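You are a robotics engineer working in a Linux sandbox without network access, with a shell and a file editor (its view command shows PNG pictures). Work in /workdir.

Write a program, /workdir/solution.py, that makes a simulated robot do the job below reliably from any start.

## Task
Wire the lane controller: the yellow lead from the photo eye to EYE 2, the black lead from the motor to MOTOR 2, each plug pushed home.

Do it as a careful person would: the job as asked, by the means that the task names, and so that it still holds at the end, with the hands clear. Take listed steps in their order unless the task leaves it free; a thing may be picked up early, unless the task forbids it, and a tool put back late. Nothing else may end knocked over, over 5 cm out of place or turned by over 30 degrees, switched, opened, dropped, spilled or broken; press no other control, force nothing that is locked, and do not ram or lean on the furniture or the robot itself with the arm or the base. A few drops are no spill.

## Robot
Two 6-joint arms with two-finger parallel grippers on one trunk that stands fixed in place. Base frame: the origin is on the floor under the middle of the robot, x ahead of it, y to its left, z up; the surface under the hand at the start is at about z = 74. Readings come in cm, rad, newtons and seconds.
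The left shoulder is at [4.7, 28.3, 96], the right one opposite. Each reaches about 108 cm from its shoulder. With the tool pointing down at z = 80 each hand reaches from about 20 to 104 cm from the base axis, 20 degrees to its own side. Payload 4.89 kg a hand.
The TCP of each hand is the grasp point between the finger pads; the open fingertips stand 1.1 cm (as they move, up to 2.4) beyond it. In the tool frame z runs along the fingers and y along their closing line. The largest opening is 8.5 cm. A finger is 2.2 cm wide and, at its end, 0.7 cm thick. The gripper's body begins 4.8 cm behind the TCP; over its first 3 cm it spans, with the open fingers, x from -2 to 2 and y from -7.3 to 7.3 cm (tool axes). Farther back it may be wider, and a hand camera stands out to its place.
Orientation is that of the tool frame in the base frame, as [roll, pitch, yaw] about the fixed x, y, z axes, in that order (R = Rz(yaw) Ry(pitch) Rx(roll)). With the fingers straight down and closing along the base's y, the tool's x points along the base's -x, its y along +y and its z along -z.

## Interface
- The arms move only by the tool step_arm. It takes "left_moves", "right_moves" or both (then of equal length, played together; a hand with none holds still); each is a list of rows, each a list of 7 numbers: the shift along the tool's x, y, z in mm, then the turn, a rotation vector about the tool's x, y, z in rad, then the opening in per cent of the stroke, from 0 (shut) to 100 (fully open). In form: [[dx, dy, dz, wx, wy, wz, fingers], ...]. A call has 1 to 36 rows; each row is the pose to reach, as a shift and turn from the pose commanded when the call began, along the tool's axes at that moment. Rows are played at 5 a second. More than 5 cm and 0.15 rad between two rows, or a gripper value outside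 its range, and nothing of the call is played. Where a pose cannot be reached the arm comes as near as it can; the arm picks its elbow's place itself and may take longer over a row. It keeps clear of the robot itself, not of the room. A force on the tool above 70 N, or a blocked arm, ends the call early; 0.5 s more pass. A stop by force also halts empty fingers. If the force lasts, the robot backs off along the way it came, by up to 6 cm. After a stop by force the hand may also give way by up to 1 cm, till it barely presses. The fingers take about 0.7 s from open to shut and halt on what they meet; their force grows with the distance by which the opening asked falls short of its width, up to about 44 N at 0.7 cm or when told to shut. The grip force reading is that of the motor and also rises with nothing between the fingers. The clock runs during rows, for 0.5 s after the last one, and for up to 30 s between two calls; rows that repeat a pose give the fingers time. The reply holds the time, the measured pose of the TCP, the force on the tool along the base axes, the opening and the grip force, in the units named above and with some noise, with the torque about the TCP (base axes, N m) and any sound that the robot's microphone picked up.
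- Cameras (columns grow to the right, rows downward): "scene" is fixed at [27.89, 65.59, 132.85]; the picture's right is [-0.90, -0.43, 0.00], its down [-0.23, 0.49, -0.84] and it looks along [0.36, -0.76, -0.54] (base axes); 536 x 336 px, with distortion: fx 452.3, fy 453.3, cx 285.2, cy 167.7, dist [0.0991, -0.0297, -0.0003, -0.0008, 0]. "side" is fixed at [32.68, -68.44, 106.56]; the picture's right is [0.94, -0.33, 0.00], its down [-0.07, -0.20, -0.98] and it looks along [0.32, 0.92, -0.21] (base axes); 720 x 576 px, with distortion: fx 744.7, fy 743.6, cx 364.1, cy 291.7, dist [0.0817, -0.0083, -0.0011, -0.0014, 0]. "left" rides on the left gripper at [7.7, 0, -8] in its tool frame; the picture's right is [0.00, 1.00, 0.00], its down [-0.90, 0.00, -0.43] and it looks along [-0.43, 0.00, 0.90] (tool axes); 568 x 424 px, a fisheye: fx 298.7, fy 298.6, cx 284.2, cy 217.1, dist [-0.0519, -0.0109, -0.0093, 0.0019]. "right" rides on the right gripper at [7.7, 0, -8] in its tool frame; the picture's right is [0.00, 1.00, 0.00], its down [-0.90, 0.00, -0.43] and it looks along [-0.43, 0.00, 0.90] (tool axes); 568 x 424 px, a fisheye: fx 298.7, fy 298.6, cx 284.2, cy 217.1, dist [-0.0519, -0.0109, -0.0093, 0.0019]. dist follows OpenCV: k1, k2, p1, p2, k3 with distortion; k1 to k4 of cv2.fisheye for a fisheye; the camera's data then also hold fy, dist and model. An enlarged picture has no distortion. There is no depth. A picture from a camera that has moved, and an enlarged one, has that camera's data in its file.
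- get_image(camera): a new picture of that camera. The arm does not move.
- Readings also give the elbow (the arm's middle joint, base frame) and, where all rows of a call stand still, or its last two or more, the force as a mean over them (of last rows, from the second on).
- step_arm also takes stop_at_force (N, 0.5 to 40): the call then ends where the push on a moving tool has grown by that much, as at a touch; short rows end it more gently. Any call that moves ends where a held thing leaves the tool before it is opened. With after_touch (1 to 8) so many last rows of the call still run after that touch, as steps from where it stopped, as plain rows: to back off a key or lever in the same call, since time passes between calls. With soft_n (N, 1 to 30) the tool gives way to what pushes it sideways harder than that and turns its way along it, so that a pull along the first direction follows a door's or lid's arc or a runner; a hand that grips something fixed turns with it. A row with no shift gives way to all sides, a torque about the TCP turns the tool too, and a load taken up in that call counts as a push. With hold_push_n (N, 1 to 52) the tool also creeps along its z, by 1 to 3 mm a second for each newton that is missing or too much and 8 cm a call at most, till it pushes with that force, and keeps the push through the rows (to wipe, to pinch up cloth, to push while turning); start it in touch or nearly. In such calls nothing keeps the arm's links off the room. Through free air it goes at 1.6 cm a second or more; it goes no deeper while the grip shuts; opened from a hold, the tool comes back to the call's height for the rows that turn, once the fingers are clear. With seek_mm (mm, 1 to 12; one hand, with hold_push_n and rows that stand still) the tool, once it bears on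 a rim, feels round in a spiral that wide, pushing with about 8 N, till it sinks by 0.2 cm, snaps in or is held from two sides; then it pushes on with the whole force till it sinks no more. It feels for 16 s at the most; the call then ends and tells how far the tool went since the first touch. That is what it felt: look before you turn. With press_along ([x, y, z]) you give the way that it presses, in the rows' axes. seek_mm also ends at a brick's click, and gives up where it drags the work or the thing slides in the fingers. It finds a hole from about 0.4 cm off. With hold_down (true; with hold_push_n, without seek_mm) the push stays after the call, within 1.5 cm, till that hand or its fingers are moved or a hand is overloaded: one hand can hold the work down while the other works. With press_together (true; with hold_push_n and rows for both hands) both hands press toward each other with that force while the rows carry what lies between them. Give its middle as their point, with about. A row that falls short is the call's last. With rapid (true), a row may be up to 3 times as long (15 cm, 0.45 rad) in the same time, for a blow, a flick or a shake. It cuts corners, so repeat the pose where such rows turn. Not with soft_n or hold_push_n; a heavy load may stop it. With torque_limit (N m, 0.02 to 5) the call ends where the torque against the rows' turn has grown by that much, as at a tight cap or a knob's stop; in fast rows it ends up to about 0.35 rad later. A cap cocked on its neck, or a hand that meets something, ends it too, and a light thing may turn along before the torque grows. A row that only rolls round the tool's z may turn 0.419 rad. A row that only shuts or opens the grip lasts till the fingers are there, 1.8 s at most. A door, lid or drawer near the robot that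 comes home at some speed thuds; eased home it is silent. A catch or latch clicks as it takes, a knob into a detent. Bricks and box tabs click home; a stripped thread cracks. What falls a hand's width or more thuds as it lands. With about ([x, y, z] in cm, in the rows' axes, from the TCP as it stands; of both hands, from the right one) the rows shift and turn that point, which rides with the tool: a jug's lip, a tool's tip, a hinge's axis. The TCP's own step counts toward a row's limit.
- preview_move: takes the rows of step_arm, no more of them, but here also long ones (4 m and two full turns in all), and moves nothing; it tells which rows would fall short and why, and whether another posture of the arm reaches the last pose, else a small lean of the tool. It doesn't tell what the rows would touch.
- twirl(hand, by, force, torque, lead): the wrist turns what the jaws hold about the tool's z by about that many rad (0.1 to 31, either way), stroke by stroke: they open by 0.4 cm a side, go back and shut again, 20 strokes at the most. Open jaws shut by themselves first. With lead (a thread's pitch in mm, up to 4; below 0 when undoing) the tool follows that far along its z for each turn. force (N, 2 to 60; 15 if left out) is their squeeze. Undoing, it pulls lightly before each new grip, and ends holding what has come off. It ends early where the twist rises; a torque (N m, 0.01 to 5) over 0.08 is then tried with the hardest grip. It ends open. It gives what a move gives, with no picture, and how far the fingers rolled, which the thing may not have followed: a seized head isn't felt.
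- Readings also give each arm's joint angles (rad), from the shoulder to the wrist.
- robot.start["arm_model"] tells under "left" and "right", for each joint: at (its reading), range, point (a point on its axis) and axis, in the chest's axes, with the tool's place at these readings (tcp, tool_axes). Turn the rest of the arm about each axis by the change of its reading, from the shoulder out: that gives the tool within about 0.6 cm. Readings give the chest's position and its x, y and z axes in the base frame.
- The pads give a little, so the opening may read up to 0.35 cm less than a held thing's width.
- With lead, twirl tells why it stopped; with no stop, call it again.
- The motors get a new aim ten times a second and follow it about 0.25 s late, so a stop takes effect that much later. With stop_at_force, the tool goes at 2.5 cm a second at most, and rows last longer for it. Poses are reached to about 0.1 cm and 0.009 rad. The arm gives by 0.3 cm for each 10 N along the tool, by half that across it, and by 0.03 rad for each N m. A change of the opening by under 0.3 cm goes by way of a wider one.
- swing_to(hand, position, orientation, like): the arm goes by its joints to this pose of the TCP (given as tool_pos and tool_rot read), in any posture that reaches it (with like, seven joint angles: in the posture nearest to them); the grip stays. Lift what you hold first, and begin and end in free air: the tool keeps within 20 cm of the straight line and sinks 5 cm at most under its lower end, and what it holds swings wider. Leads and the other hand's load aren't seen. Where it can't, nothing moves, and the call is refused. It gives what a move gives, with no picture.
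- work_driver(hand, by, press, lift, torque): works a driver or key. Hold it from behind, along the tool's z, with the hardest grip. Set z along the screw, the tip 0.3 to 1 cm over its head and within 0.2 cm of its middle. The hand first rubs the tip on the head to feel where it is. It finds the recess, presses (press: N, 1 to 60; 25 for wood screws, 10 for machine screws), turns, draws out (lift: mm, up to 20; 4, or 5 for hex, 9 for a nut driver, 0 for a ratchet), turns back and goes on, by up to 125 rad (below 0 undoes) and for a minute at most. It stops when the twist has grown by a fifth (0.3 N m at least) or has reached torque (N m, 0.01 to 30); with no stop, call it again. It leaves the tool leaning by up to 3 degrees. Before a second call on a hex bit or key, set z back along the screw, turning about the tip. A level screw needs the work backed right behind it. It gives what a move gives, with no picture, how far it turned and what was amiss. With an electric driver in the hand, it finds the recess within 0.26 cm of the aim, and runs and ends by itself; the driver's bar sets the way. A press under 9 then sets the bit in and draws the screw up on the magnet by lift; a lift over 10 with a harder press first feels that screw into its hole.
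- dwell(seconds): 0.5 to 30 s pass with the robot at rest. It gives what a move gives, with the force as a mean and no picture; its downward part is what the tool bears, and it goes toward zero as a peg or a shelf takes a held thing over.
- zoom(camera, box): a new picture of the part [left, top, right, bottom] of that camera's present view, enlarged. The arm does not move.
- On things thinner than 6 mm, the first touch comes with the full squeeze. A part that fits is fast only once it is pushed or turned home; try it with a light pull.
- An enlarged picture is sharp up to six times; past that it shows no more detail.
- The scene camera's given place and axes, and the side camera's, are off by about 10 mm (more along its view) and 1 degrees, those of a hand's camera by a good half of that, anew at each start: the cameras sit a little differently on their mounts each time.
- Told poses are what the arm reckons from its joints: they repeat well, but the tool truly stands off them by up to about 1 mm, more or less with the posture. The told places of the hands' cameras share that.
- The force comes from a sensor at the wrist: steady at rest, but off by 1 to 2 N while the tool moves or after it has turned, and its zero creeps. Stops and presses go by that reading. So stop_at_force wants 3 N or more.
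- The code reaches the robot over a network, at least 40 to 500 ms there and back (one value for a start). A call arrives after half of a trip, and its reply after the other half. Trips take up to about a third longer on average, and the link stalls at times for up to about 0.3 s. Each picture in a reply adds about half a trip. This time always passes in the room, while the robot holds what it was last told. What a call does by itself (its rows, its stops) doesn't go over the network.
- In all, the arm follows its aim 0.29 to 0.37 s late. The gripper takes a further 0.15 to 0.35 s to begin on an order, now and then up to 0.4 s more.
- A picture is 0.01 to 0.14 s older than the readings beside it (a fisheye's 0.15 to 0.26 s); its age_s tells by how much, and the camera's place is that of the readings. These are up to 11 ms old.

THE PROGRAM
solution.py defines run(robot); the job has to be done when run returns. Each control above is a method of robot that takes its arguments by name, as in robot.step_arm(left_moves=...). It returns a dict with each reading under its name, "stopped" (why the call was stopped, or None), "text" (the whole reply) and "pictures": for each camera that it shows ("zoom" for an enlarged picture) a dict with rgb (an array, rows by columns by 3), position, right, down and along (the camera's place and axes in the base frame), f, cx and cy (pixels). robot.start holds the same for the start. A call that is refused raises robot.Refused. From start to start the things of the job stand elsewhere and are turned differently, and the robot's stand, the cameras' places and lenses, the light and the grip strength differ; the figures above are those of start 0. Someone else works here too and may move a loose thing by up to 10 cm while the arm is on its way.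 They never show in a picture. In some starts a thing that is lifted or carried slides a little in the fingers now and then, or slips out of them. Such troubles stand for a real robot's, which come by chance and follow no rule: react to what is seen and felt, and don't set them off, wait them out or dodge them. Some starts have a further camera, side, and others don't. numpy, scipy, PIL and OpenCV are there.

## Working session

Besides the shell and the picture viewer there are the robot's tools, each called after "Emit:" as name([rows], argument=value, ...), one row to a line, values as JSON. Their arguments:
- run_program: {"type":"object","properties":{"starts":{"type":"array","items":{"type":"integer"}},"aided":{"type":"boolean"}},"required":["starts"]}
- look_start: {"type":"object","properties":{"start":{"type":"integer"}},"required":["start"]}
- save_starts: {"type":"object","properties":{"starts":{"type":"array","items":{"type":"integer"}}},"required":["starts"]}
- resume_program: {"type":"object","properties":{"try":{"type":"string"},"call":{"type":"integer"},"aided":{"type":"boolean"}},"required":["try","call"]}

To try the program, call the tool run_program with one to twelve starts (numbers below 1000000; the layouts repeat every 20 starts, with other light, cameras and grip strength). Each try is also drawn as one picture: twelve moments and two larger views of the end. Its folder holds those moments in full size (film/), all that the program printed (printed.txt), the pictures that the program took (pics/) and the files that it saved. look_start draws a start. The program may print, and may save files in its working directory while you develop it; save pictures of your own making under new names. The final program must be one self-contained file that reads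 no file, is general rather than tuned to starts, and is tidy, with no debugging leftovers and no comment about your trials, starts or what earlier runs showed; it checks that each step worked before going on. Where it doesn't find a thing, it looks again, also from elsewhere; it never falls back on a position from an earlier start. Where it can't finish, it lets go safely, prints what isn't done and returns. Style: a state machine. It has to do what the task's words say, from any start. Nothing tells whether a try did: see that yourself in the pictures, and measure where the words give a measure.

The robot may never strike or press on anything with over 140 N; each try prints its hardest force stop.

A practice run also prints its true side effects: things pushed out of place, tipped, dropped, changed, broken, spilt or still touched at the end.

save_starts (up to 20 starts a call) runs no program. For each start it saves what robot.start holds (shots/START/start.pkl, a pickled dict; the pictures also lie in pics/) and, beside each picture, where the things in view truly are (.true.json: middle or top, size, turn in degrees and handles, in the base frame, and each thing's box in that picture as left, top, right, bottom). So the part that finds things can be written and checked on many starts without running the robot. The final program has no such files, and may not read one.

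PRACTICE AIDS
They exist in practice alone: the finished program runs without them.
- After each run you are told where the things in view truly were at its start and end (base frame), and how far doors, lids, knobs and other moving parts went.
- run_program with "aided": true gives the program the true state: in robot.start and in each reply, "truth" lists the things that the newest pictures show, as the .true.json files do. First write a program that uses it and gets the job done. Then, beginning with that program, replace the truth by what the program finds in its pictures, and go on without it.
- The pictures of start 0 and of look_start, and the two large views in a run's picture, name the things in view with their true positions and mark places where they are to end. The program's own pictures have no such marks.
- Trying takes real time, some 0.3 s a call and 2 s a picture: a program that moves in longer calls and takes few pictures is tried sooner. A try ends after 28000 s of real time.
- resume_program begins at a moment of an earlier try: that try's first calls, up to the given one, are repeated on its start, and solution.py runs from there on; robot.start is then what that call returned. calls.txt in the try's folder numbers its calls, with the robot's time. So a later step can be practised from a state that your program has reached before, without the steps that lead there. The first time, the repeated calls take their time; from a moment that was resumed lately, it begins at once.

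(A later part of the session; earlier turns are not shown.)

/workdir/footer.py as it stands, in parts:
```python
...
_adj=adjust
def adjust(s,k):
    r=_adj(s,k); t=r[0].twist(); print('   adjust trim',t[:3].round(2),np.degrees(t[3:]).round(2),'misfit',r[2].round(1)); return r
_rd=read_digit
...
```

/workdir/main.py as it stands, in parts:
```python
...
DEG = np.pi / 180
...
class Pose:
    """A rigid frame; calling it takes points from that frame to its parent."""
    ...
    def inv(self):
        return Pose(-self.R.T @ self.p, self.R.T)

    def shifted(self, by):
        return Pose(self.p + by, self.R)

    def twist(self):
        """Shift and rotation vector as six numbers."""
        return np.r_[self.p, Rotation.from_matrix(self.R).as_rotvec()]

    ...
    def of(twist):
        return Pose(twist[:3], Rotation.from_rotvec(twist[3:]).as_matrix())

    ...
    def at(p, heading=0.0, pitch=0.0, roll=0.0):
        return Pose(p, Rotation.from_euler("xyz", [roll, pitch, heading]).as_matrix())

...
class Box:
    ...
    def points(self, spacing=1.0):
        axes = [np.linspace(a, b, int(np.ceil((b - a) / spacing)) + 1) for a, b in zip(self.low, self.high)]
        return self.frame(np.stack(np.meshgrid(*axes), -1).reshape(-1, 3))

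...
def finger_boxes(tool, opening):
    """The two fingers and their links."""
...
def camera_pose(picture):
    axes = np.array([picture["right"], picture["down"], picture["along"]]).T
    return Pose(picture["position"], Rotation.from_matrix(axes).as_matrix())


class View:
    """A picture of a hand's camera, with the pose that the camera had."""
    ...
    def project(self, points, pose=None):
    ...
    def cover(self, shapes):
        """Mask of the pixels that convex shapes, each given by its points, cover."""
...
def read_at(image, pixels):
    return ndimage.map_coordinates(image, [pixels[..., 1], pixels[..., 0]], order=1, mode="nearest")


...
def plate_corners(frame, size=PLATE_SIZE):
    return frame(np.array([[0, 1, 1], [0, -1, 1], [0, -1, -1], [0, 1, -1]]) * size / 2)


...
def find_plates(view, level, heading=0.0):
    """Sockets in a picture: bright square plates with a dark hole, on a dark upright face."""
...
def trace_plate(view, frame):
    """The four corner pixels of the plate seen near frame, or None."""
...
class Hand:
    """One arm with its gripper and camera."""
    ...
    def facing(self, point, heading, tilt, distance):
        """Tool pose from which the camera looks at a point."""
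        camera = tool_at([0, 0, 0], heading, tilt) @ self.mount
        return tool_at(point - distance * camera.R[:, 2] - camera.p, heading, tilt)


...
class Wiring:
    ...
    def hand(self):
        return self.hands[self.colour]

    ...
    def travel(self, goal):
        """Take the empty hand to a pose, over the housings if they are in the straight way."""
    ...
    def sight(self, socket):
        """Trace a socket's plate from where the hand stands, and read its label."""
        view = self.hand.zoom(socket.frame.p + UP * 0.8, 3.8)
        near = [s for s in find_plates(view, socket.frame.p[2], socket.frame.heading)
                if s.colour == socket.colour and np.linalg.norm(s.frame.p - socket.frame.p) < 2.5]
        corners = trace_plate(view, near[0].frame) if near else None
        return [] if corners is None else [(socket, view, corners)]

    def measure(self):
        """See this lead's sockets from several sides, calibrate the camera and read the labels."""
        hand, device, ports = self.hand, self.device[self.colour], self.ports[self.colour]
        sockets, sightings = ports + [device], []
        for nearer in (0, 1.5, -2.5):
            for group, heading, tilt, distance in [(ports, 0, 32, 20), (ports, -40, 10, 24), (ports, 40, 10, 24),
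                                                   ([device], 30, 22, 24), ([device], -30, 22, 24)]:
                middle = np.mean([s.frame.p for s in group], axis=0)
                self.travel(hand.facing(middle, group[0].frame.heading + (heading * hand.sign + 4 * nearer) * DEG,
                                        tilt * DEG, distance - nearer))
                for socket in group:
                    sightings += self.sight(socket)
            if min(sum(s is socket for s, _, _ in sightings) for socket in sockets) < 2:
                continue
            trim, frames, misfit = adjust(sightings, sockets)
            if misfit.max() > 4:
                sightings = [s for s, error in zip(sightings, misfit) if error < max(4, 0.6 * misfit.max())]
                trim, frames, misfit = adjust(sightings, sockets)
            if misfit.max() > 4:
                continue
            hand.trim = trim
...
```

View /workdir/view/a.png

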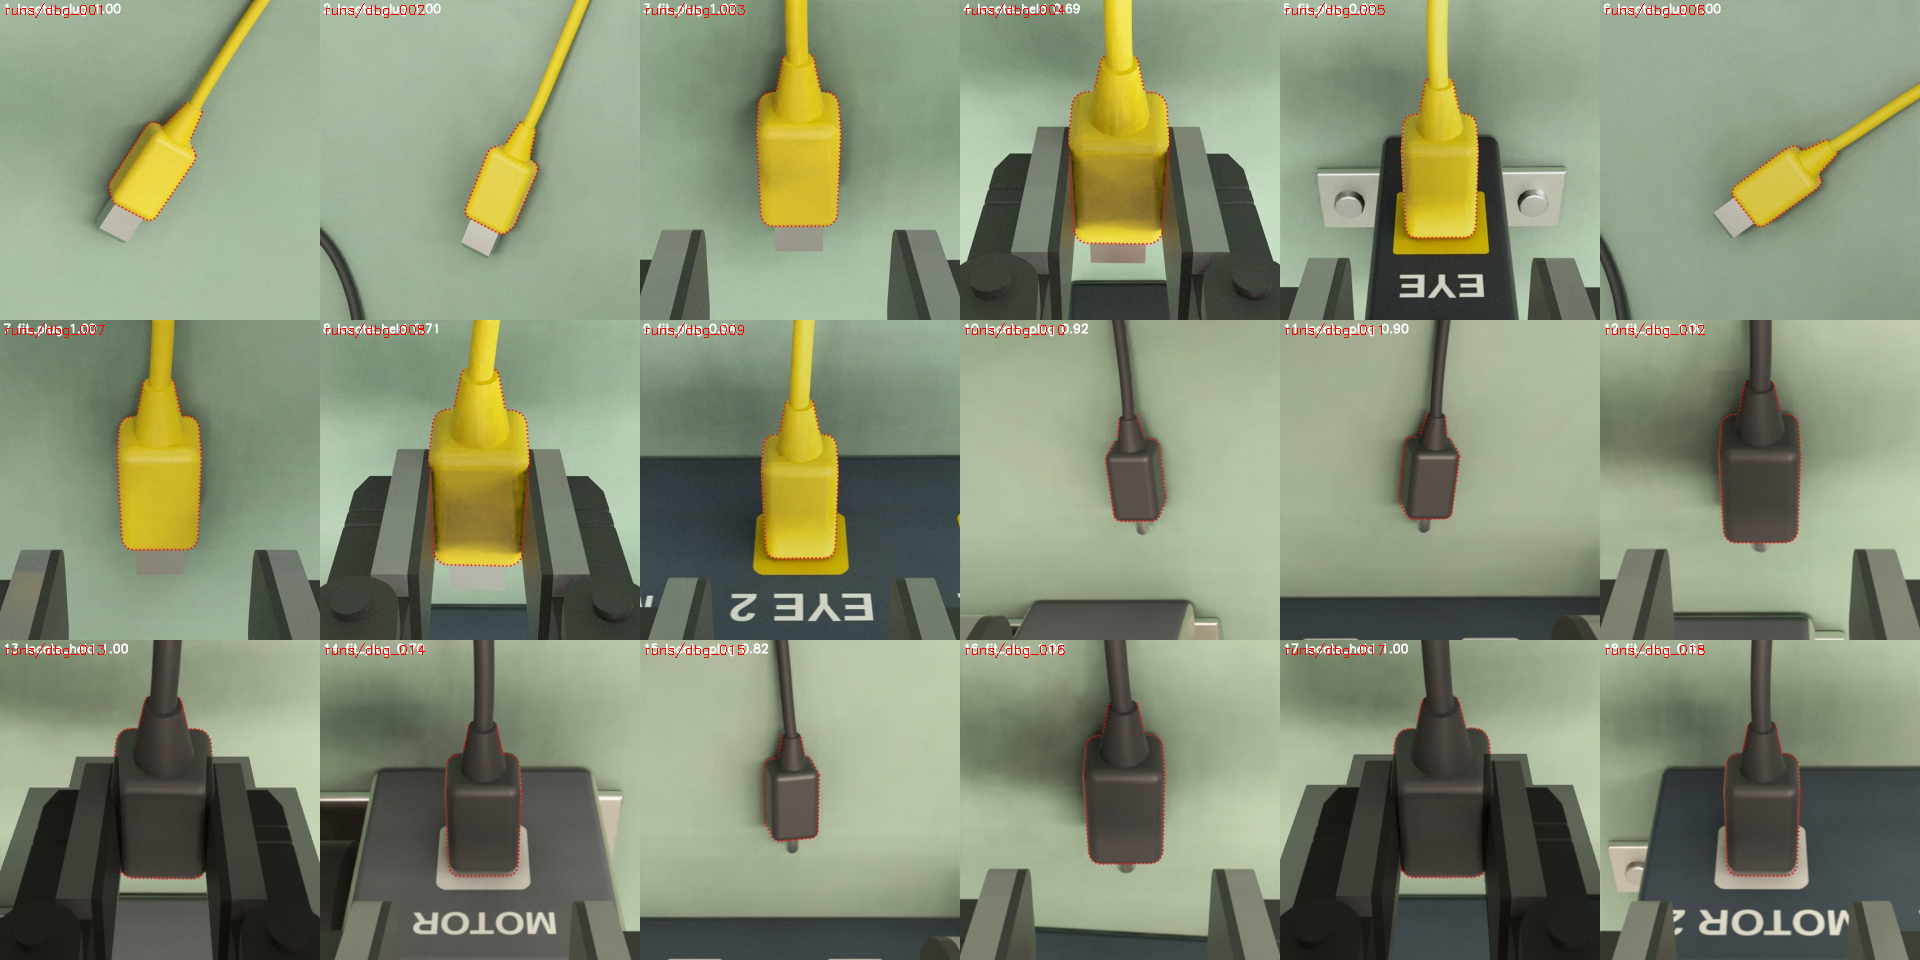

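```bash
cd /workdir; cat > viewsim.py <<'E'
from main import *
import pickle
d=pickle.load(open('shots/0/start.pkl','rb'))
class R: start=d
h=Hand(R,'left')
S=[np.array([74,13.9,78.]),np.array([74,8.5,78.]),np.array([74,29,78.])]
def evalv(views,sizesd):
    obs=[]
    for grp,hd,tilt,dist,aside,up in views:
        mid=np.mean([S[i] for i in grp],0)
        tool=h.facing(mid,hd*DEG,tilt*DEG,dist)
        cam=tool@h.mount
        tool=tool.shifted(cam.R@[aside,up,0]); cam=tool@h.mount
        hid=h.lens.__class__(h.lens.picture,cam).cover([b.points(3) for b in finger_boxes(tool,8.5)])
        for i in grp:
            px=h.lens.project(np.vstack([plate_corners(Pose(S[i])),S[i]+[0,2.6,2.7],S[i]+[0,-2.6,2.7]]),cam).astype(int)
            print('   ',grp,hd,tool.p.round(1),px[0],'hidden' if hid[px[:,1].clip(0,423),px[:,0].clip(0,567)].any() else '')
            obs.append((i,cam))
    def res(x):
        r=[]
        for k,(i,cam) in enumerate(obs):
            s=x[7+4*i:11+4*i]; n=x[19+3*k:22+3*k]
            q=(cam@Pose.of(x[:6])).inv()(plate_corners(Pose.at(s[:3]+n,s[3]),x[6]))
            r.append((q[:,:2]/np.linalg.norm(q,axis=1,keepdims=True)*1750).ravel()/0.3)
        return np.r_[np.concatenate(r),x[:3]/.6,x[3:6]/.012,(x[6]-2.4)/sizesd,x[19:]/0.012,(x[9:19:4]-x[9:19:4].mean())/.05]
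    x=np.r_[np.zeros(6),2.4,np.concatenate([np.r_[s,0] for s in S]),np.zeros(3*len(obs))]
    J=np.array([(res(x+e*1e-5)-res(x))/1e-5 for e in np.eye(len(x))]).T
    sd=np.sqrt(np.diag(np.linalg.inv(J.T@J))); print('sd mount',sd[:3].round(3),np.degrees(sd[3:6]).round(2),'size',sd[6].round(4),'sock',sd[7:10].round(3))
P=[0,1];D=[2]
evalv([(P,0,32,20,0,0),(P,-40,10,24,0,0),(P,40,10,24,0,0),(D,30,22,24,0,0),(D,-30,22,24,0,0)],.05)
evalv([(P,0,32,20,0,0),(P,-40,10,24,0,0),(P,40,10,24,0,0),(D,30,22,24,0,0),(D,-30,22,24,0,0)],.005)
evalv([(P,0,32,20,0,0),(P,-40,10,24,0,0),(P,40,10,24,0,0),(P+D,0,32,22,4,2),(D,0,32,22,11,2),(D,-30,22,24,0,0)],.05)
evalv([(P,0,32,20,0,0),(P,-45,15,23,0,0),(P,45,15,23,0,0),(P,0,32,22,-10,3),(P+D,0,32,22,3,3),(D,0,32,22,10,3),],.05)
E
python3 viewsim.py
```

```text
    [0, 1] 0 [67.8 11.3 85.9] [343 232] 
    [0, 1] 0 [67.8 11.3 85.9] [261 232] 
    [0, 1] -40 [70.2 14.5 90.9] [325 198] 
    [0, 1] -40 [70.2 14.5 90.9] [269 235] 
    [0, 1] 40 [70.   8.  90.9] [320 250] 
    [0, 1] 40 [70.   8.  90.9] [268 215] 
    [2] 30 [67.3 25.2 89.5] [297 233] 
    [2] -30 [67.4 32.9 89.5] [297 223] 
sd mount [0.04  0.038 0.132] [0.05 0.09 0.09] size 0.0149 sock [0.013 0.02  0.042]
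    [0, 1] 0 [67.8 11.3 85.9] [343 232] 
    [0, 1] 0 [67.8 11.3 85.9] [261 232] 
    [0, 1] -40 [70.2 14.5 90.9] [325 198] 
    [0, 1] -40 [70.2 14.5 90.9] [269 235] 
    [0, 1] 40 [70.   8.  90.9] [320 250] 
    [0, 1] 40 [70.   8.  90.9] [268 215] 
    [2] 30 [67.3 25.2 89.5] [297 233] 
    [2] -30 [67.4 32.9 89.5] [297 223] 
sd mount [0.04  0.036 0.05 ] [0.05 0.09 0.09] size 0.0048 sock [0.013 0.013 0.039]
    [0, 1] 0 [67.8 11.3 85.9] [343 232] 
    [0, 1] 0 [67.8 11.3 85.9] [261 232] 
    [0, 1] -40 [70.2 14.5 90.9] [325 198] 
    [0, 1] -40 [70.2 14.5 90.9] [269 235] 
    [0, 1] 40 [70.   8.  90.9] [320 250] 
    [0, 1] 40 [70.   8.  90.9] [268 215] 
    [0, 1, 2] 0 [67.2 21.2 88.6] [202 203] 
    [0, 1, 2] 0 [67.2 21.2 88.6] [139 204] 
    [0, 1, 2] 0 [67.2 21.2 88.6] [403 204] 
    [2] 0 [67.2 40.1 88.6] [157 204] 
    [2] -30 [67.4 32.9 89.5] [297 223] 
sd mount [0.022 0.032 0.025] [0.04 0.05 0.03] size 0.0021 sock [0.011 0.012 0.033]
    [0, 1] 0 [67.8 11.3 85.9] [343 232] 
    [0, 1] 0 [67.8 11.3 85.9] [261 232] 
    [0, 1] -45 [70.1 15.2 89.6] [324 197] 
    [0, 1] -45 [70.1 15.2 89.6] [270 237] 
    [0, 1] 45 [70.   7.3 89.6] [318 252] 
    [0, 1] 45 [70.   7.3 89.6] [269 216] 
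    [0, 1] 0 [67.7  1.3 89.5] [452 193] 
    [0, 1] 0 [67.7  1.3 89.5] [396 190] 
    [0, 1, 2] 0 [67.8 20.2 89.5] [215 189] 
    [0, 1, 2] 0 [67.8 20.2 89.5] [150 191] 
    [0, 1, 2] 0 [67.8 20.2 89.5] [414 191] 
    [2] 0 [67.8 39.1 89.5] [168 191] 
sd mount [0.019 0.034 0.025] [0.04 0.04 0.03] size 0.0017 sock [0.01  0.011 0.038]
```

```bash
cd /workdir; cat > gam.py <<'E'
from main import *
import pickle
L=pickle.load(open('runs/003_start0/log.pkl','rb'))
np.set_printoptions(precision=1,suppress=True,linewidth=200)
for t,c,p,r in L:
    if t not in('m1',): continue
    v=View(p,camera_pose(p)); s=find_plates(v,78)
    s=min(s,key=lambda s:abs(s.frame.p[1]-2.5)); Q=trace_plate(v,s.frame)
    out=[]
    for a,b in zip(Q,np.roll(Q,-1,0)):
        n=(b-a)[::-1]*[1,-1]/np.linalg.norm(b-a); n*=np.sign(n@(a-Q.mean(0)))
        P=a+np.linspace(.2,.8,80)[:,None]*(b-a); ss=np.arange(-7,7.1,1)
        out.append(read_at(v.rgb[...,1],P[:,None]+ss[None,:,None]*n).mean(0))
    print(c,np.mean(out,0))
E
python3 gam.py
```

```text
left [191.  190.9 190.7 190.5 190.5 192.7 176.9 121.1  64.9  49.   52.9  53.4  53.1  53.   53.1]
left [194.1 194.2 194.4 194.9 194.7 191.1 173.6 123.   69.5  51.5  51.7  52.4  52.7  52.8  52.7]
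left [213.4 213.6 213.4 213.1 214.  216.5 200.8 137.1  72.8  57.5  60.6  60.9  60.9  61.   61.1]
left [203.4 203.6 203.8 203.9 203.9 200.5 181.  129.1  74.7  54.7  55.4  56.3  56.6  56.6  56.7]
left [201.2 201.  200.7 200.9 201.3 201.7 183.  128.2  73.2  54.2  55.6  56.5  56.7  56.9  57. ]
right [232.8 232.9 233.1 233.4 233.4 227.6 201.9 150.3  95.9  70.5  68.9  69.7  69.8  69.8  70. ]
right [219.6 219.6 219.7 219.9 220.5 216.3 192.2 142.   89.8  66.8  65.3  66.3  66.4  66.4  66.4]
right [218.3 218.2 218.2 218.3 216.9 208.8 183.8 138.4  90.5  65.3  60.9  61.3  61.5  61.6  61.6]
right [205.3 205.2 205.2 205.2 203.8 196.4 173.3 130.6  85.7  62.3  58.8  59.3  59.6  59.6  59.6]
```

```bash
cd /workdir; python3 - <<'E'
s=open('main.py').read()
old=s[s.index("        for nearer in (0, 1.5, -2.5):"):s.index("            if min(sum(s is socket")]
new='''        for farther in (0, 2, 4):
            for group, heading, tilt, distance, aside in [
                    (ports, 0, 32, 20, 0), (ports, -40, 10, 24, 0), (ports, 40, 10, 24, 0),
                    (sockets, 0, 32, 23, 3), ([device], 0, 32, 23, 10), ([device], -30, 22, 24, 0)]:
                middle = Pose(np.mean([s.frame.p for s in group], axis=0), device.frame.R)
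                heading = middle.heading + (heading * hand.sign + 3 * farther) * DEG
                self.travel(hand.facing(middle([0, aside * hand.sign, 0]), heading, tilt * DEG, distance + farther)
                            @ Pose([0, 0, 0]))
                for socket in group:
                    sightings += self.sight(socket)
'''.replace('''distance + farther)
                            @ Pose([0, 0, 0]))''','distance + farther))')
s=s.replace(old,new)
s=s.replace("(sockets, 0, 32, 23, 3), ([device], 0, 32, 23, 10)","(sockets, 0, 38, 23, 3), ([device], 0, 38, 23, 10)") if False else s
open('main.py','w').write(s)
s=open('footer.py').read()
s=s.replace("r=_adj(s,k); t=r[0].twist();","r=_adj(s,k); t=r[0].twist(); _LOG.append(('adjust',[(k.index(a),v.picture['position'],c) for a,v,c in s]));")
open('footer.py','w').write(s)
E
cat main.py footer.py > solution.py
```

```text
(no output)
```

Emit:
run_program(starts=[1,2,7,11,8,4], aided=true)

```text
start 1: the program ran to its end; ended at 218 s after 131 calls; force stops 0; side effects: none; picture: runs/008_start1/film.png
truly, at the start (base frame, cm): yellow lead middle [56.3, 14.0, 74.3]; yellow plug middle [63.9, 24.3, 74.8], turned -75.0 degrees; yellow plug middle [68.0, 8.8, 74.8], turned -75.0 degrees; black lead middle [55.5, -10.3, 74.3]; black plug middle [68.5, -13.3, 74.8], turned -61.0 degrees; black plug middle [59.9, 2.4, 74.8], turned -61.0 degrees
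truly, at the end (base frame, cm): yellow lead middle [63.4, 18.7, 76.3]; yellow plug middle [72.5, 29.0, 78.0], turned -90.0 degrees; yellow plug middle [72.5, 8.5, 78.0], turned -90.0 degrees; black lead middle [62.5, -11.9, 76.0]; black plug middle [72.4, -20.0, 78.0], turned -90.0 degrees; black plug middle [72.4, -3.8, 78.0], turned -90.0 degrees
| true [63.7, -20.0, 78.2] yaw 0.0 tilt 88 ft [77.3, 79.1] err [ 0.06  0.02 -0.26] (0.7s)
[insert] call 97 t 151
[push] call 98 t 156
   call 100 right [71.41, -19.99, 79.83] F [-5.7 -0.5 -0.1] w 1.8 None []
   call 101 right [71.94, -20.01, 79.84] F [-9.6 -0.9  0.9] w 1.8 None []
   call 102 right [72.1, -20.0, 79.86] F [-19.1  -2.    2.5] w 1.8 None ['heard: snap']
   call 103 right [72.2, -20.01, 79.8] F [-23.1  -1.1   1.9] w 1.8 None []
   call 104 right [72.22, -20.01, 79.79] F [-24.9  -1.2   0.9] w 1.8 None []
pushed with 25 N to -0.15 cm from home, and it snapped in
   call 105 right [72.19, -20.02, 79.77] F [-4.9 -0.4 -1.4] w 1.8 None []
[check] call 107 t 173
   #14 fit_plug [ 72.56 -20.01  77.75] rpy [ 0.7 -0.7  0.1] sup 0.77 | true [72.4, -20.0, 78.0] yaw 0.0 tilt 90 ft [77.2, 78.8] err [ 0.03 -0.01 -0.25] (0.0s)
the plug in the motor stands -0.02 cm from home
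[find] call 109 t 175
   #15 locate_plug [60.15  2.54 74.59] rpy [ 1.1 -0.  37.3] sup 0.72 | true [60.0, 2.3, 74.8] yaw 37.0 tilt 90 ft [74.0, 75.6] err [ 0.05  0.16 -0.21] (0.1s)
black plug for MOTOR 2 at [60.15  2.54 74.59], heading 37 deg
[grasp] call 112 t 177
   #16 fit_plug [60.27  2.5  74.4 ] rpy [ 0.3 -1.1 37.1] sup 1.00 | true [60.0, 2.3, 74.8] yaw 37.0 tilt 90 ft [74.0, 75.6] err [ 0.17  0.12 -0.4 ] (0.0s)
[carry] call 116 t 187
[align] call 117 t 190
   #17 locate_held [63.97 -3.83 77.96] rpy [-0.  -2.5  0. ] sup 1.00 d [-0.15  0.02  0.09] [ 0.1 -2.5  0.2] | true [63.8, -3.8, 78.2] yaw 0.0 tilt 92 ft [77.3, 79.1] err [ 0.05 -0.03 -0.25] (0.6s)
[insert] call 118 t 190
[push] call 119 t 196
   call 121 right [71.59, -3.82, 79.9] F [-6.3 -0.4 -1.4] w 1.8 None []
   call 122 right [72.08, -3.82, 79.92] F [-8.1 -0.8  0.3] w 1.8 None ['heard: snap']
   call 123 right [72.2, -3.81, 79.9] F [-22.1  -2.1   1.6] w 1.8 None []
   call 124 right [72.25, -3.81, 79.88] F [-23.4  -0.7   0.3] w 1.8 None []
   call 125 right [72.26, -3.8, 79.88] F [-24.3  -0.9   0.7] w 1.8 None []
pushed with 24 N to -0.08 cm from home, and it snapped in
   call 126 right [72.23, -3.81, 79.86] F [-5.6  0.5 -2.5] w 1.8 None []
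[check] call 128 t 213
   #18 fit_plug [72.53 -3.81 77.81] rpy [-0.1 -2.1  0.1] sup 0.66 | true [72.4, -3.8, 78.0] yaw 0.0 tilt 90 ft [77.2, 78.8] err [ 0.   -0.01 -0.2 ] (0.0s)
the plug in MOTOR 2 stands -0.01 cm from home
[inspect] call 130 t 214
[finish] call 130 t 214
yellow plug in the photo eye: home
yellow plug in EYE 2: home
black plug in the motor: home
black plug in MOTOR 2: home

start 2: the program ran to its end; ended at 190 s after 108 calls; force stops 0; side effects: none; picture: runs/008_start2/film.png
truly, at the start (base frame, cm): yellow lead middle [62.4, 13.3, 74.3]; yellow plug middle [74.1, 18.3, 74.8], turned -106.0 degrees; yellow plug middle [69.8, 2.9, 74.8], turned -106.0 degrees; black lead middle [72.3, -13.9, 74.3]; black plug middle [85.1, -18.1, 74.8], turned -66.0 degrees; black plug middle [77.8, -1.6, 74.8], turned -66.0 degrees
truly, at the end (base frame, cm): yellow lead middle [73.4, 13.7, 76.4]; yellow plug middle [82.5, 24.0, 78.0], turned -90.0 degrees; yellow plug middle [82.5, 3.5, 78.0], turned -90.0 degrees; black lead middle [74.0, -16.0, 75.3]; black plug middle [85.0, -18.2, 74.8], turned -60.0 degrees; black plug middle [82.4, -8.8, 78.0], turned -90.0 degrees
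sure] call 65 t 118
   adjust trim [0.19 0.49 0.52] [-0.03  0.26  0.27] misfit [0.7 0.7 0.3 0.3 0.5 0.4 0.6 1.5 0.5 1.3 1.2]
   digit -2.6 1;   digit -2.6 1;   digit -2.6 1;   digit -2.6 1;   digit -8.9 2;   digit -8.9 2;   digit -8.9 2;   digit -8.9 2;socket of the motor at [ 84.09 -25.09  77.91], heading -0.0 deg
socket of MOTOR 2 at [84.06 -8.88 77.94], heading -0.0 deg
[find] call 82 t 141
   #10 locate_plug [ 85.24 -18.04  74.69] rpy [-0.8  0.4 23.7] sup 0.95 | true [85.1, -18.1, 74.8] yaw 24.0 tilt 90 ft [74.0, 75.6] err [ 0.03  0.01 -0.11] (0.1s)
   #11 locate_plug [77.98 -1.55 74.7 ] rpy [ 0.3  0.1 23.9] sup 0.71 | true [77.8, -1.6, 74.8] yaw 24.0 tilt 90 ft [74.0, 75.6] err [ 0.06 -0.   -0.1 ] (0.1s)
black plug for the motor at [ 85.24 -18.04  74.69], heading 24 deg
[grasp] call 86 t 144
gave up in grasp: no room to take the plug
[recover] call 86 t 144
[find] call 86 t 144
   #12 locate_plug [ 85.2  -18.04  74.72] rpy [-1.   0.5 23.7] sup 0.95 | true [85.1, -18.1, 74.8] yaw 24.0 tilt 90 ft [74.0, 75.6] err [-0.01  0.01 -0.08] (0.1s)
   #13 locate_plug [77.96 -1.56 74.73] rpy [ 0.2  0.1 23.9] sup 0.70 | true [77.8, -1.6, 74.8] yaw 24.0 tilt 90 ft [74.0, 75.6] err [ 0.05 -0.02 -0.07] (0.1s)
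black plug for MOTOR 2 at [77.96 -1.56 74.73], heading 24 deg
[grasp] call 90 t 148
   #14 fit_plug [78.12 -1.6  74.53] rpy [ 0.2 -1.5 23.8] sup 1.00 | true [77.8, -1.6, 74.8] yaw 24.0 tilt 90 ft [74.0, 75.6] err [ 0.21 -0.05 -0.27] (0.0s)
[carry] call 94 t 159
[align] call 95 t 162
   #15 locate_held [74.06 -8.98 78.04] rpy [0.2 0.9 0.4] sup 0.98 d [-0.05 -0.09  0.11] [0.2 0.7 0.2] | true [73.8, -8.9, 78.2] yaw 0.0 tilt 88 ft [77.3, 79.1] err [ 0.13 -0.08 -0.16] (0.6s)
[insert] call 96 t 162
[push] call 97 t 168
   call 99 right [81.58, -8.82, 79.83] F [-5.2 -1.1  0.2] w 1.8 None []
   call 100 right [82.08, -8.81, 79.84] F [-9.2 -2.4  0.9] w 1.8 None ['heard: snap']
   call 101 right [82.18, -8.8, 79.84] F [-22.9  -3.4   0.7] w 1.8 None []
   call 102 right [82.19, -8.8, 79.85] F [-26.1  -4.8   1. ] w 1.8 None []
pushed with 26 N to -0.07 cm from home, and it snapped in
[check] call 105 t 184
   #16 fit_plug [82.6  -8.88 77.94] rpy [-0.1 -1.4 -0.2] sup 0.63 | true [82.4, -8.8, 78.0] yaw 0.0 tilt 89 ft [77.2, 78.9] err [ 0.07 -0.08 -0.06] (0.0s)
the plug in MOTOR 2 stands -0.03 cm from home
[inspect] call 107 t 185
[finish] call 107 t 185
yellow plug in the photo eye: home
yellow plug in EYE 2: home
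black plug in the motor: NOT DONE
black plug in MOTOR 2: home

start 7: the program ran to its end; ended at 232 s after 124 calls; force stops 0; side effects: none; picture: runs/008_start7/film.png
truly, at the start (base frame, cm): yellow lead middle [47.6, 0.0, 74.5]; yellow plug middle [57.3, 8.2, 74.8], turned -89.0 degrees; yellow plug middle [57.7, -7.9, 74.8], turned -89.0 degrees; black lead middle [52.2, -11.0, 74.3]; black plug middle [60.6, -21.4, 74.8], turned -99.0 degrees; black plug middle [63.4, -3.6, 74.8], turned -99.0 degrees
truly, at the end (base frame, cm): yellow lead middle [63.4, 8.7, 76.5]; yellow plug middle [72.5, 19.0, 78.0], turned -90.0 degrees; yellow plug middle [72.5, -1.5, 78.0], turned -90.0 degrees; black lead middle [62.5, -21.9, 76.1]; black plug middle [72.4, -30.0, 78.0], turned -90.0 degrees; black plug middle [72.4, -13.8, 78.0], turned -90.0 degrees
9
[align] call 91 t 163
   #13 locate_held [ 64.16 -30.04  78.1 ] rpy [0.2 1.1 0. ] sup 1.00 d [-0.04 -0.04  0.1 ] [-0.   1.   0.2] | true [63.8, -30.0, 78.2] yaw 0.0 tilt 88 ft [77.3, 79.1] err [ 0.23 -0.04 -0.09] (0.8s)
[insert] call 92 t 163
[push] call 93 t 168
   call 95 right [71.53, -29.96, 79.94] F [-4.5  0.  -1.9] w 1.79 None []
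   call 96 right [72.04, -29.97, 79.94] F [-9.1 -0.4 -0.6] w 1.79 None []
   call 97 right [72.24, -29.95, 79.96] F [-20.   -2.    1.6] w 1.79 None ['heard: snap']
   call 98 right [72.25, -29.95, 79.96] F [-24.3  -0.4   2.4] w 1.79 None []
pushed with 24 N to -0.12 cm from home, and it snapped in
   call 99 right [72.23, -29.95, 79.93] F [-4.6  1.  -1.4] w 1.79 None []
[check] call 101 t 186
   #14 fit_plug [ 72.77 -29.97  78.  ] rpy [-0.4 -1.6  0.1] sup 0.81 | true [72.4, -30.0, 78.1] yaw 0.0 tilt 89 ft [77.2, 78.9] err [ 0.24  0.03 -0.1 ] (0.0s)
the plug in the motor stands -0.11 cm from home
[find] call 103 t 187
   #15 locate_plug [63.74 -4.78 74.8 ] rpy [ 2.5  0.2 39.6] sup 0.80 | true [63.5, -4.9, 74.8] yaw 39.0 tilt 90 ft [74.0, 75.6] err [0.15 0.04 0.  ] (0.1s)
black plug for MOTOR 2 at [63.74 -4.78 74.8 ], heading 40 deg
[grasp] call 106 t 190
   #16 fit_plug [63.9  -4.68 74.63] rpy [ 0.2 -1.  39. ] sup 1.00 | true [63.5, -4.9, 74.8] yaw 39.0 tilt 90 ft [74.0, 75.6] err [ 0.31  0.14 -0.17] (0.0s)
[carry] call 110 t 200
[align] call 111 t 204
   #17 locate_held [ 64.14 -13.86  78.17] rpy [-0.1 -0.   0.2] sup 1.00 d [-0.01 -0.05  0.07] [-0.1  0.2  0.3] | true [63.8, -13.8, 78.3] yaw 0.0 tilt 89 ft [77.4, 79.1] err [ 0.21 -0.06 -0.13] (0.8s)
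[insert] call 112 t 204
[push] call 113 t 209
   call 115 right [71.5, -13.76, 80.01] F [-4.6 -0.4 -1.8] w 1.79 None []
   call 116 right [71.95, -13.74, 80.01] F [-9.1 -0.1 -1.5] w 1.79 None []
   call 117 right [72.21, -13.75, 80.01] F [-16.7  -1.1  -0.3] w 1.79 None ['heard: snap']
   call 118 right [72.22, -13.75, 80.02] F [-26.1  -2.2   1.7] w 1.79 None []
pushed with 26 N to -0.14 cm from home, and it snapped in
   call 119 right [72.19, -13.75, 79.99] F [-4.3  0.9 -3. ] w 1.79 None []
[check] call 121 t 227
   #18 fit_plug [ 72.74 -13.77  78.02] rpy [-0.5 -1.4 -0. ] sup 0.78 | true [72.4, -13.8, 78.0] yaw 0.0 tilt 89 ft [77.2, 78.9] err [0.21 0.03 0.02] (0.0s)
the plug in MOTOR 2 stands -0.12 cm from home
[inspect] call 123 t 228
[finish] call 123 t 228
yellow plug in the photo eye: home
yellow plug in EYE 2: home
black plug in the motor: home
black plug in MOTOR 2: home

start 11: the program ran to its end; ended at 247 s after 166 calls; force stops 0; side effects: none; picture: runs/008_start11/film.png
truly, at the start (base frame, cm): yellow lead middle [58.7, 9.2, 74.4]; yellow plug middle [62.4, 21.4, 74.8], turned -55.0 degrees; yellow plug middle [71.3, 8.3, 74.9], turned -55.0 degrees; black lead middle [61.1, -3.6, 74.4]; black plug middle [68.5, -14.7, 74.8], turned -105.0 degrees; black plug middle [73.0, 2.6, 74.8], turned -104.0 degrees
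truly, at the end (base frame, cm): yellow lead middle [68.6, 13.7, 75.8]; yellow plug middle [77.5, 24.0, 78.0], turned -90.0 degrees; yellow plug middle [77.5, 3.5, 78.0], turned -90.0 degrees; black lead middle [62.5, -1.5, 74.6]; black plug middle [68.4, -14.4, 74.8], turned -117.0 degrees; black plug middle [75.0, 5.1, 74.9], turned -103.0 degrees
  #38 locate_plug [ 75.36 -71.06  74.62] rpy [ 0.2 -0.1 89.6] sup 0.52 | true [68.4, -14.4, 74.8] yaw -27.0 tilt 90 ft [74.0, 75.6] err [  6.96 -56.79  -0.18] (0.1s)
black plug for the motor at [ 75.36 -71.06  74.62], heading 90 deg
[grasp] call 144 t 214
   call 145 right [75.32, -72.84, 80.95] F [-2.9  1.9  3. ] w 3.24 None []
   #39 fit_plug [ 75.36 -71.06  74.62] rpy [ 0.2 -0.1 89.6] sup 0.00 | true [68.4, -14.4, 74.8] yaw -27.0 tilt 90 ft [74.0, 75.6] err [  6.96 -56.79  -0.18] (0.0s)
the plug is not where it was
[find] call 146 t 219
   #40 locate_plug [ 68.43 -14.38  74.59] rpy [ -0.2   0.1 -26.9] sup 1.00 | true [68.4, -14.4, 74.8] yaw -27.0 tilt 90 ft [74.0, 75.6] err [-0.08  0.07 -0.21] (0.1s)
   #41 locate_plug [ 75.29 -71.07  74.62] rpy [-0.  -0.  90.7] sup 0.54 | true [68.4, -14.4, 74.8] yaw -27.0 tilt 90 ft [74.0, 75.6] err [  6.9  -56.8   -0.18] (0.1s)
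black plug for the motor at [ 75.29 -71.07  74.62], heading 91 deg
[grasp] call 150 t 224
   call 151 right [75.33, -72.85, 80.94] F [-3.5  1.9  2.8] w 3.24 None []
   #42 fit_plug [ 75.29 -71.07  74.62] rpy [-0.  -0.  90.7] sup 0.00 | true [68.4, -14.4, 74.8] yaw -27.0 tilt 90 ft [74.0, 75.6] err [  6.9  -56.8   -0.18] (0.0s)
the plug is not where it was
[find] call 152 t 230
gave up in find: too many tries
[recover] call 152 t 230
[find] call 152 t 230
   #43 locate_plug [ 68.38 -14.41  74.59] rpy [  0.2   0.2 -26.8] sup 0.99 | true [68.4, -14.4, 74.8] yaw -27.0 tilt 90 ft [74.0, 75.6] err [-0.13  0.04 -0.21] (0.1s)
   #44 locate_plug [ 68.42 -14.36  74.58] rpy [  0.   -0.1 -26.7] sup 0.97 | true [68.4, -14.4, 74.8] yaw -27.0 tilt 90 ft [74.0, 75.6] err [-0.09  0.09 -0.22] (0.1s)
   #45 locate_plug [ 68.39 -14.43  74.61] rpy [ -0.1   0.8 -26.4] sup 0.75 | true [68.4, -14.4, 74.8] yaw -27.0 tilt 90 ft [74.0, 75.6] err [-0.13  0.03 -0.19] (0.1s)
   #46 locate_plug [ 68.42 -14.39  74.59] rpy [  0.1   0.7 -26.7] sup 0.91 | true [68.4, -14.4, 74.8] yaw -27.0 tilt 90 ft [74.0, 75.6] err [-0.09  0.06 -0.21] (0.1s)
   #47 locate_plug [75.01  5.14 74.6 ] rpy [ -0.3   1.  -14.3] sup 0.65 | true [75.0, 5.1, 74.9] yaw -13.0 tilt 87 ft [73.9, 75.8] err [-0.11  0.07 -0.3 ] (0.2s)
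black plug for MOTOR 2 at [75.01  5.14 74.6 ], heading -14 deg
[grasp] call 165 t 242
gave up in grasp: no room to take the plug
[recover] call 165 t 242
[inspect] call 165 t 242
[finish] call 165 t 242
yellow plug in the photo eye: home
yellow plug in EYE 2: home
black plug in the motor: NOT DONE
black plug in MOTOR 2: NOT DONE

start 8: the program ran to its end; ended at 191 s after 124 calls; force stops 0; side effects: none; picture: runs/008_start8/film.png
truly, at the start (base frame, cm): yellow lead middle [64.0, 15.7, 74.3]; yellow plug middle [76.6, 18.2, 74.8], turned -118.0 degrees; yellow plug middle [69.1, 4.0, 74.8], turned -118.0 degrees; black lead middle [58.5, -23.0, 74.3]; black plug middle [71.9, -24.0, 74.8], turned -52.0 degrees; black plug middle [60.8, -9.8, 74.8], turned -52.0 degrees
truly, at the end (base frame, cm): yellow lead middle [68.4, 13.8, 76.4]; yellow plug middle [77.5, 24.0, 78.0], turned -90.0 degrees; yellow plug middle [77.5, 3.5, 78.0], turned -90.0 degrees; black lead middle [67.5, -16.9, 76.1]; black plug middle [77.4, -25.0, 78.0], turned -90.0 degrees; black plug middle [77.4, -8.8, 78.0], turned -90.0 degrees
0 t 130
[align] call 91 t 133
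   #13 locate_held [ 69.15 -25.09  78.04] rpy [-0.3  0.3 -0.1] sup 1.00 d [-0.05 -0.02  0.08] [-0.1  0.5 -0.1] | true [68.8, -25.0, 78.2] yaw 0.0 tilt 89 ft [77.4, 79.1] err [ 0.22 -0.09 -0.15] (0.7s)
[insert] call 92 t 133
[push] call 93 t 138
   call 95 right [76.61, -25.05, 79.88] F [-5.3  1.3 -2.2] w 1.79 None []
   call 96 right [77.06, -25.03, 79.88] F [-9.1  0.8 -1.1] w 1.79 None []
   call 97 right [77.24, -25.05, 79.88] F [-21.8   0.6   0.6] w 1.79 None ['heard: snap']
   call 98 right [77.24, -25.05, 79.89] F [-24.8   1.1   1.3] w 1.79 None []
pushed with 25 N to -0.10 cm from home, and it snapped in
   call 99 right [77.22, -25.06, 79.86] F [-3.4  1.  -2.1] w 1.79 None []
[check] call 101 t 152
   #14 fit_plug [ 77.73 -25.02  77.92] rpy [-0.3 -1.7  0. ] sup 0.77 | true [77.4, -25.0, 78.0] yaw 0.0 tilt 89 ft [77.2, 78.9] err [ 0.21 -0.02 -0.09] (0.0s)
the plug in the motor stands -0.07 cm from home
[find] call 103 t 153
   #15 locate_plug [61.03 -9.4  74.68] rpy [-0.5 -0.1 29.2] sup 0.85 | true [60.8, -9.3, 74.8] yaw 29.0 tilt 90 ft [74.0, 75.6] err [ 0.13 -0.16 -0.12] (0.1s)
black plug for MOTOR 2 at [61.03 -9.4  74.68], heading 29 deg
[grasp] call 106 t 155
   #16 fit_plug [61.22 -9.16 74.54] rpy [-0.3 -1.1 29.1] sup 1.00 | true [60.8, -9.3, 74.8] yaw 29.0 tilt 90 ft [74.0, 75.6] err [ 0.31  0.08 -0.26] (0.0s)
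[carry] call 110 t 163
[align] call 111 t 166
   #17 locate_held [69.08 -8.88 78.02] rpy [ 0.4 -0.4  0.6] sup 1.00 d [-0.09  0.03  0.13] [ 0.4 -0.2  0.6] | true [68.7, -8.9, 78.2] yaw 1.0 tilt 89 ft [77.4, 79.0] err [ 0.26  0.02 -0.18] (0.7s)
[insert] call 112 t 166
[push] call 113 t 171
   call 115 right [76.61, -8.83, 79.91] F [-4.9  2.7  1.2] w 1.79 None []
   call 116 right [77.19, -8.78, 79.92] F [-8.6  2.2  0.2] w 1.79 None ['heard: snap']
   call 117 right [77.3, -8.79, 79.92] F [-21.5  -0.1   2.6] w 1.79 None []
   call 118 right [77.31, -8.79, 79.92] F [-23.9   0.5   2.8] w 1.79 None []
pushed with 24 N to -0.12 cm from home, and it snapped in
   call 119 right [77.28, -8.8, 79.9] F [-5.9  1.8  0. ] w 1.79 None []
[check] call 121 t 186
   #18 fit_plug [77.77 -8.82 77.92] rpy [-0.1 -1.8 -0.2] sup 0.80 | true [77.4, -8.8, 78.0] yaw 0.0 tilt 89 ft [77.2, 78.9] err [ 0.25 -0.01 -0.09] (0.0s)
the plug in MOTOR 2 stands -0.13 cm from home
[inspect] call 123 t 187
[finish] call 123 t 187
yellow plug in the photo eye: home
yellow plug in EYE 2: home
black plug in the motor: home
black plug in MOTOR 2: home

start 4: the program ran to its end; ended at 192 s after 124 calls; force stops 0; side effects: none; picture: runs/008_start4/film.png
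truly, at the start (base frame, cm): yellow lead middle [52.3, 24.7, 74.3]; yellow plug middle [63.0, 31.6, 74.8], turned -96.0 degrees; yellow plug middle [61.3, 15.7, 74.8], turned -96.0 degrees; black lead middle [57.0, -5.1, 74.3]; black plug middle [70.2, -7.8, 74.8], turned -59.0 degrees; black plug middle [61.0, 7.7, 74.8], turned -59.0 degrees
truly, at the end (base frame, cm): yellow lead middle [63.4, 23.8, 76.5]; yellow plug middle [72.5, 34.0, 78.0], turned -90.0 degrees; yellow plug middle [72.5, 13.5, 78.0], turned -90.0 degrees; black lead middle [62.5, -7.0, 76.0]; black plug middle [72.4, -15.0, 78.0], turned -90.0 degrees; black plug middle [72.4, 1.2, 78.0], turned -90.0 degrees
.2 ] (0.0s)
[carry] call 90 t 129
[align] call 91 t 132
   #13 locate_held [ 63.85 -15.18  78.02] rpy [ 0.2  0.8 -0.6] sup 0.95 d [-0.09 -0.09  0.06] [ 0.1  0.9 -0.2] | true [63.7, -15.1, 78.1] yaw 0.0 tilt 89 ft [77.3, 79.0] err [ 0.02 -0.08 -0.08] (0.8s)
[insert] call 92 t 132
[push] call 93 t 137
   call 95 right [71.09, -15.02, 79.91] F [-4.9  2.2 -1.5] w 1.8 None []
   call 96 right [71.6, -15.02, 79.91] F [-8.9  2.4 -1.1] w 1.8 None []
   call 97 right [71.8, -15.0, 79.9] F [-17.7   0.1   1. ] w 1.8 None ['heard: snap']
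   call 98 right [71.81, -15.0, 79.91] F [-24.9   0.1   1.7] w 1.8 None []
pushed with 25 N to -0.14 cm from home, and it snapped in
   call 99 right [71.79, -15.01, 79.88] F [-5.7  2.7 -1.6] w 1.8 None []
[check] call 101 t 152
   #14 fit_plug [ 72.51 -15.14  77.98] rpy [ 0.4 -1.4  0.3] sup 0.87 | true [72.4, -15.0, 78.0] yaw 0.0 tilt 90 ft [77.2, 78.8] err [-0.01 -0.14 -0.03] (0.0s)
the plug in the motor stands -0.14 cm from home
[find] call 103 t 153
   #15 locate_plug [61.09  7.55 74.77] rpy [-0.1  0.  35.2] sup 0.69 | true [61.1, 7.6, 74.8] yaw 35.0 tilt 90 ft [74.0, 75.6] err [-0.11 -0.13 -0.03] (0.1s)
black plug for MOTOR 2 at [61.09  7.55 74.77], heading 35 deg
[grasp] call 106 t 155
   #16 fit_plug [61.22  7.73 74.6 ] rpy [-0.1 -1.3 34.9] sup 0.98 | true [61.1, 7.6, 74.8] yaw 35.0 tilt 90 ft [74.0, 75.6] err [ 0.02  0.05 -0.2 ] (0.0s)
[carry] call 110 t 164
[align] call 111 t 167
   #17 locate_held [63.95  1.06 78.13] rpy [-0.1  0.3 -0.5] sup 0.98 d [-0.05 -0.07  0.12] [-0.   0.5 -0.2] | true [63.8, 1.1, 78.2] yaw 0.0 tilt 89 ft [77.4, 79.1] err [ 0.02 -0.04 -0.07] (0.7s)
[insert] call 112 t 167
[push] call 113 t 172
   call 115 right [71.36, 1.2, 79.89] F [-5.1  0.8  0.3] w 1.8 None []
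   call 116 right [71.92, 1.18, 79.88] F [-9.3  0.3  0.4] w 1.8 None ['heard: snap']
   call 117 right [72.0, 1.2, 79.89] F [-20.6  -0.3   3.2] w 1.8 None []
   call 118 right [72.0, 1.21, 79.89] F [-24.9  -2.3   3.7] w 1.8 None []
pushed with 25 N to -0.08 cm from home, and it snapped in
   call 119 right [71.98, 1.2, 79.87] F [-4.1  1.8 -0.3] w 1.8 None []
[check] call 121 t 186
   #18 fit_plug [72.51  1.1  77.98] rpy [ 0.1 -1.5  0. ] sup 0.68 | true [72.4, 1.2, 78.0] yaw 0.0 tilt 89 ft [77.2, 78.9] err [-0.01 -0.1  -0.02] (0.0s)
the plug in MOTOR 2 stands -0.11 cm from home
[inspect] call 123 t 188
[finish] call 123 t 188
yellow plug in the photo eye: home
yellow plug in EYE 2: home
black plug in the motor: home
black plug in MOTOR 2: home
```

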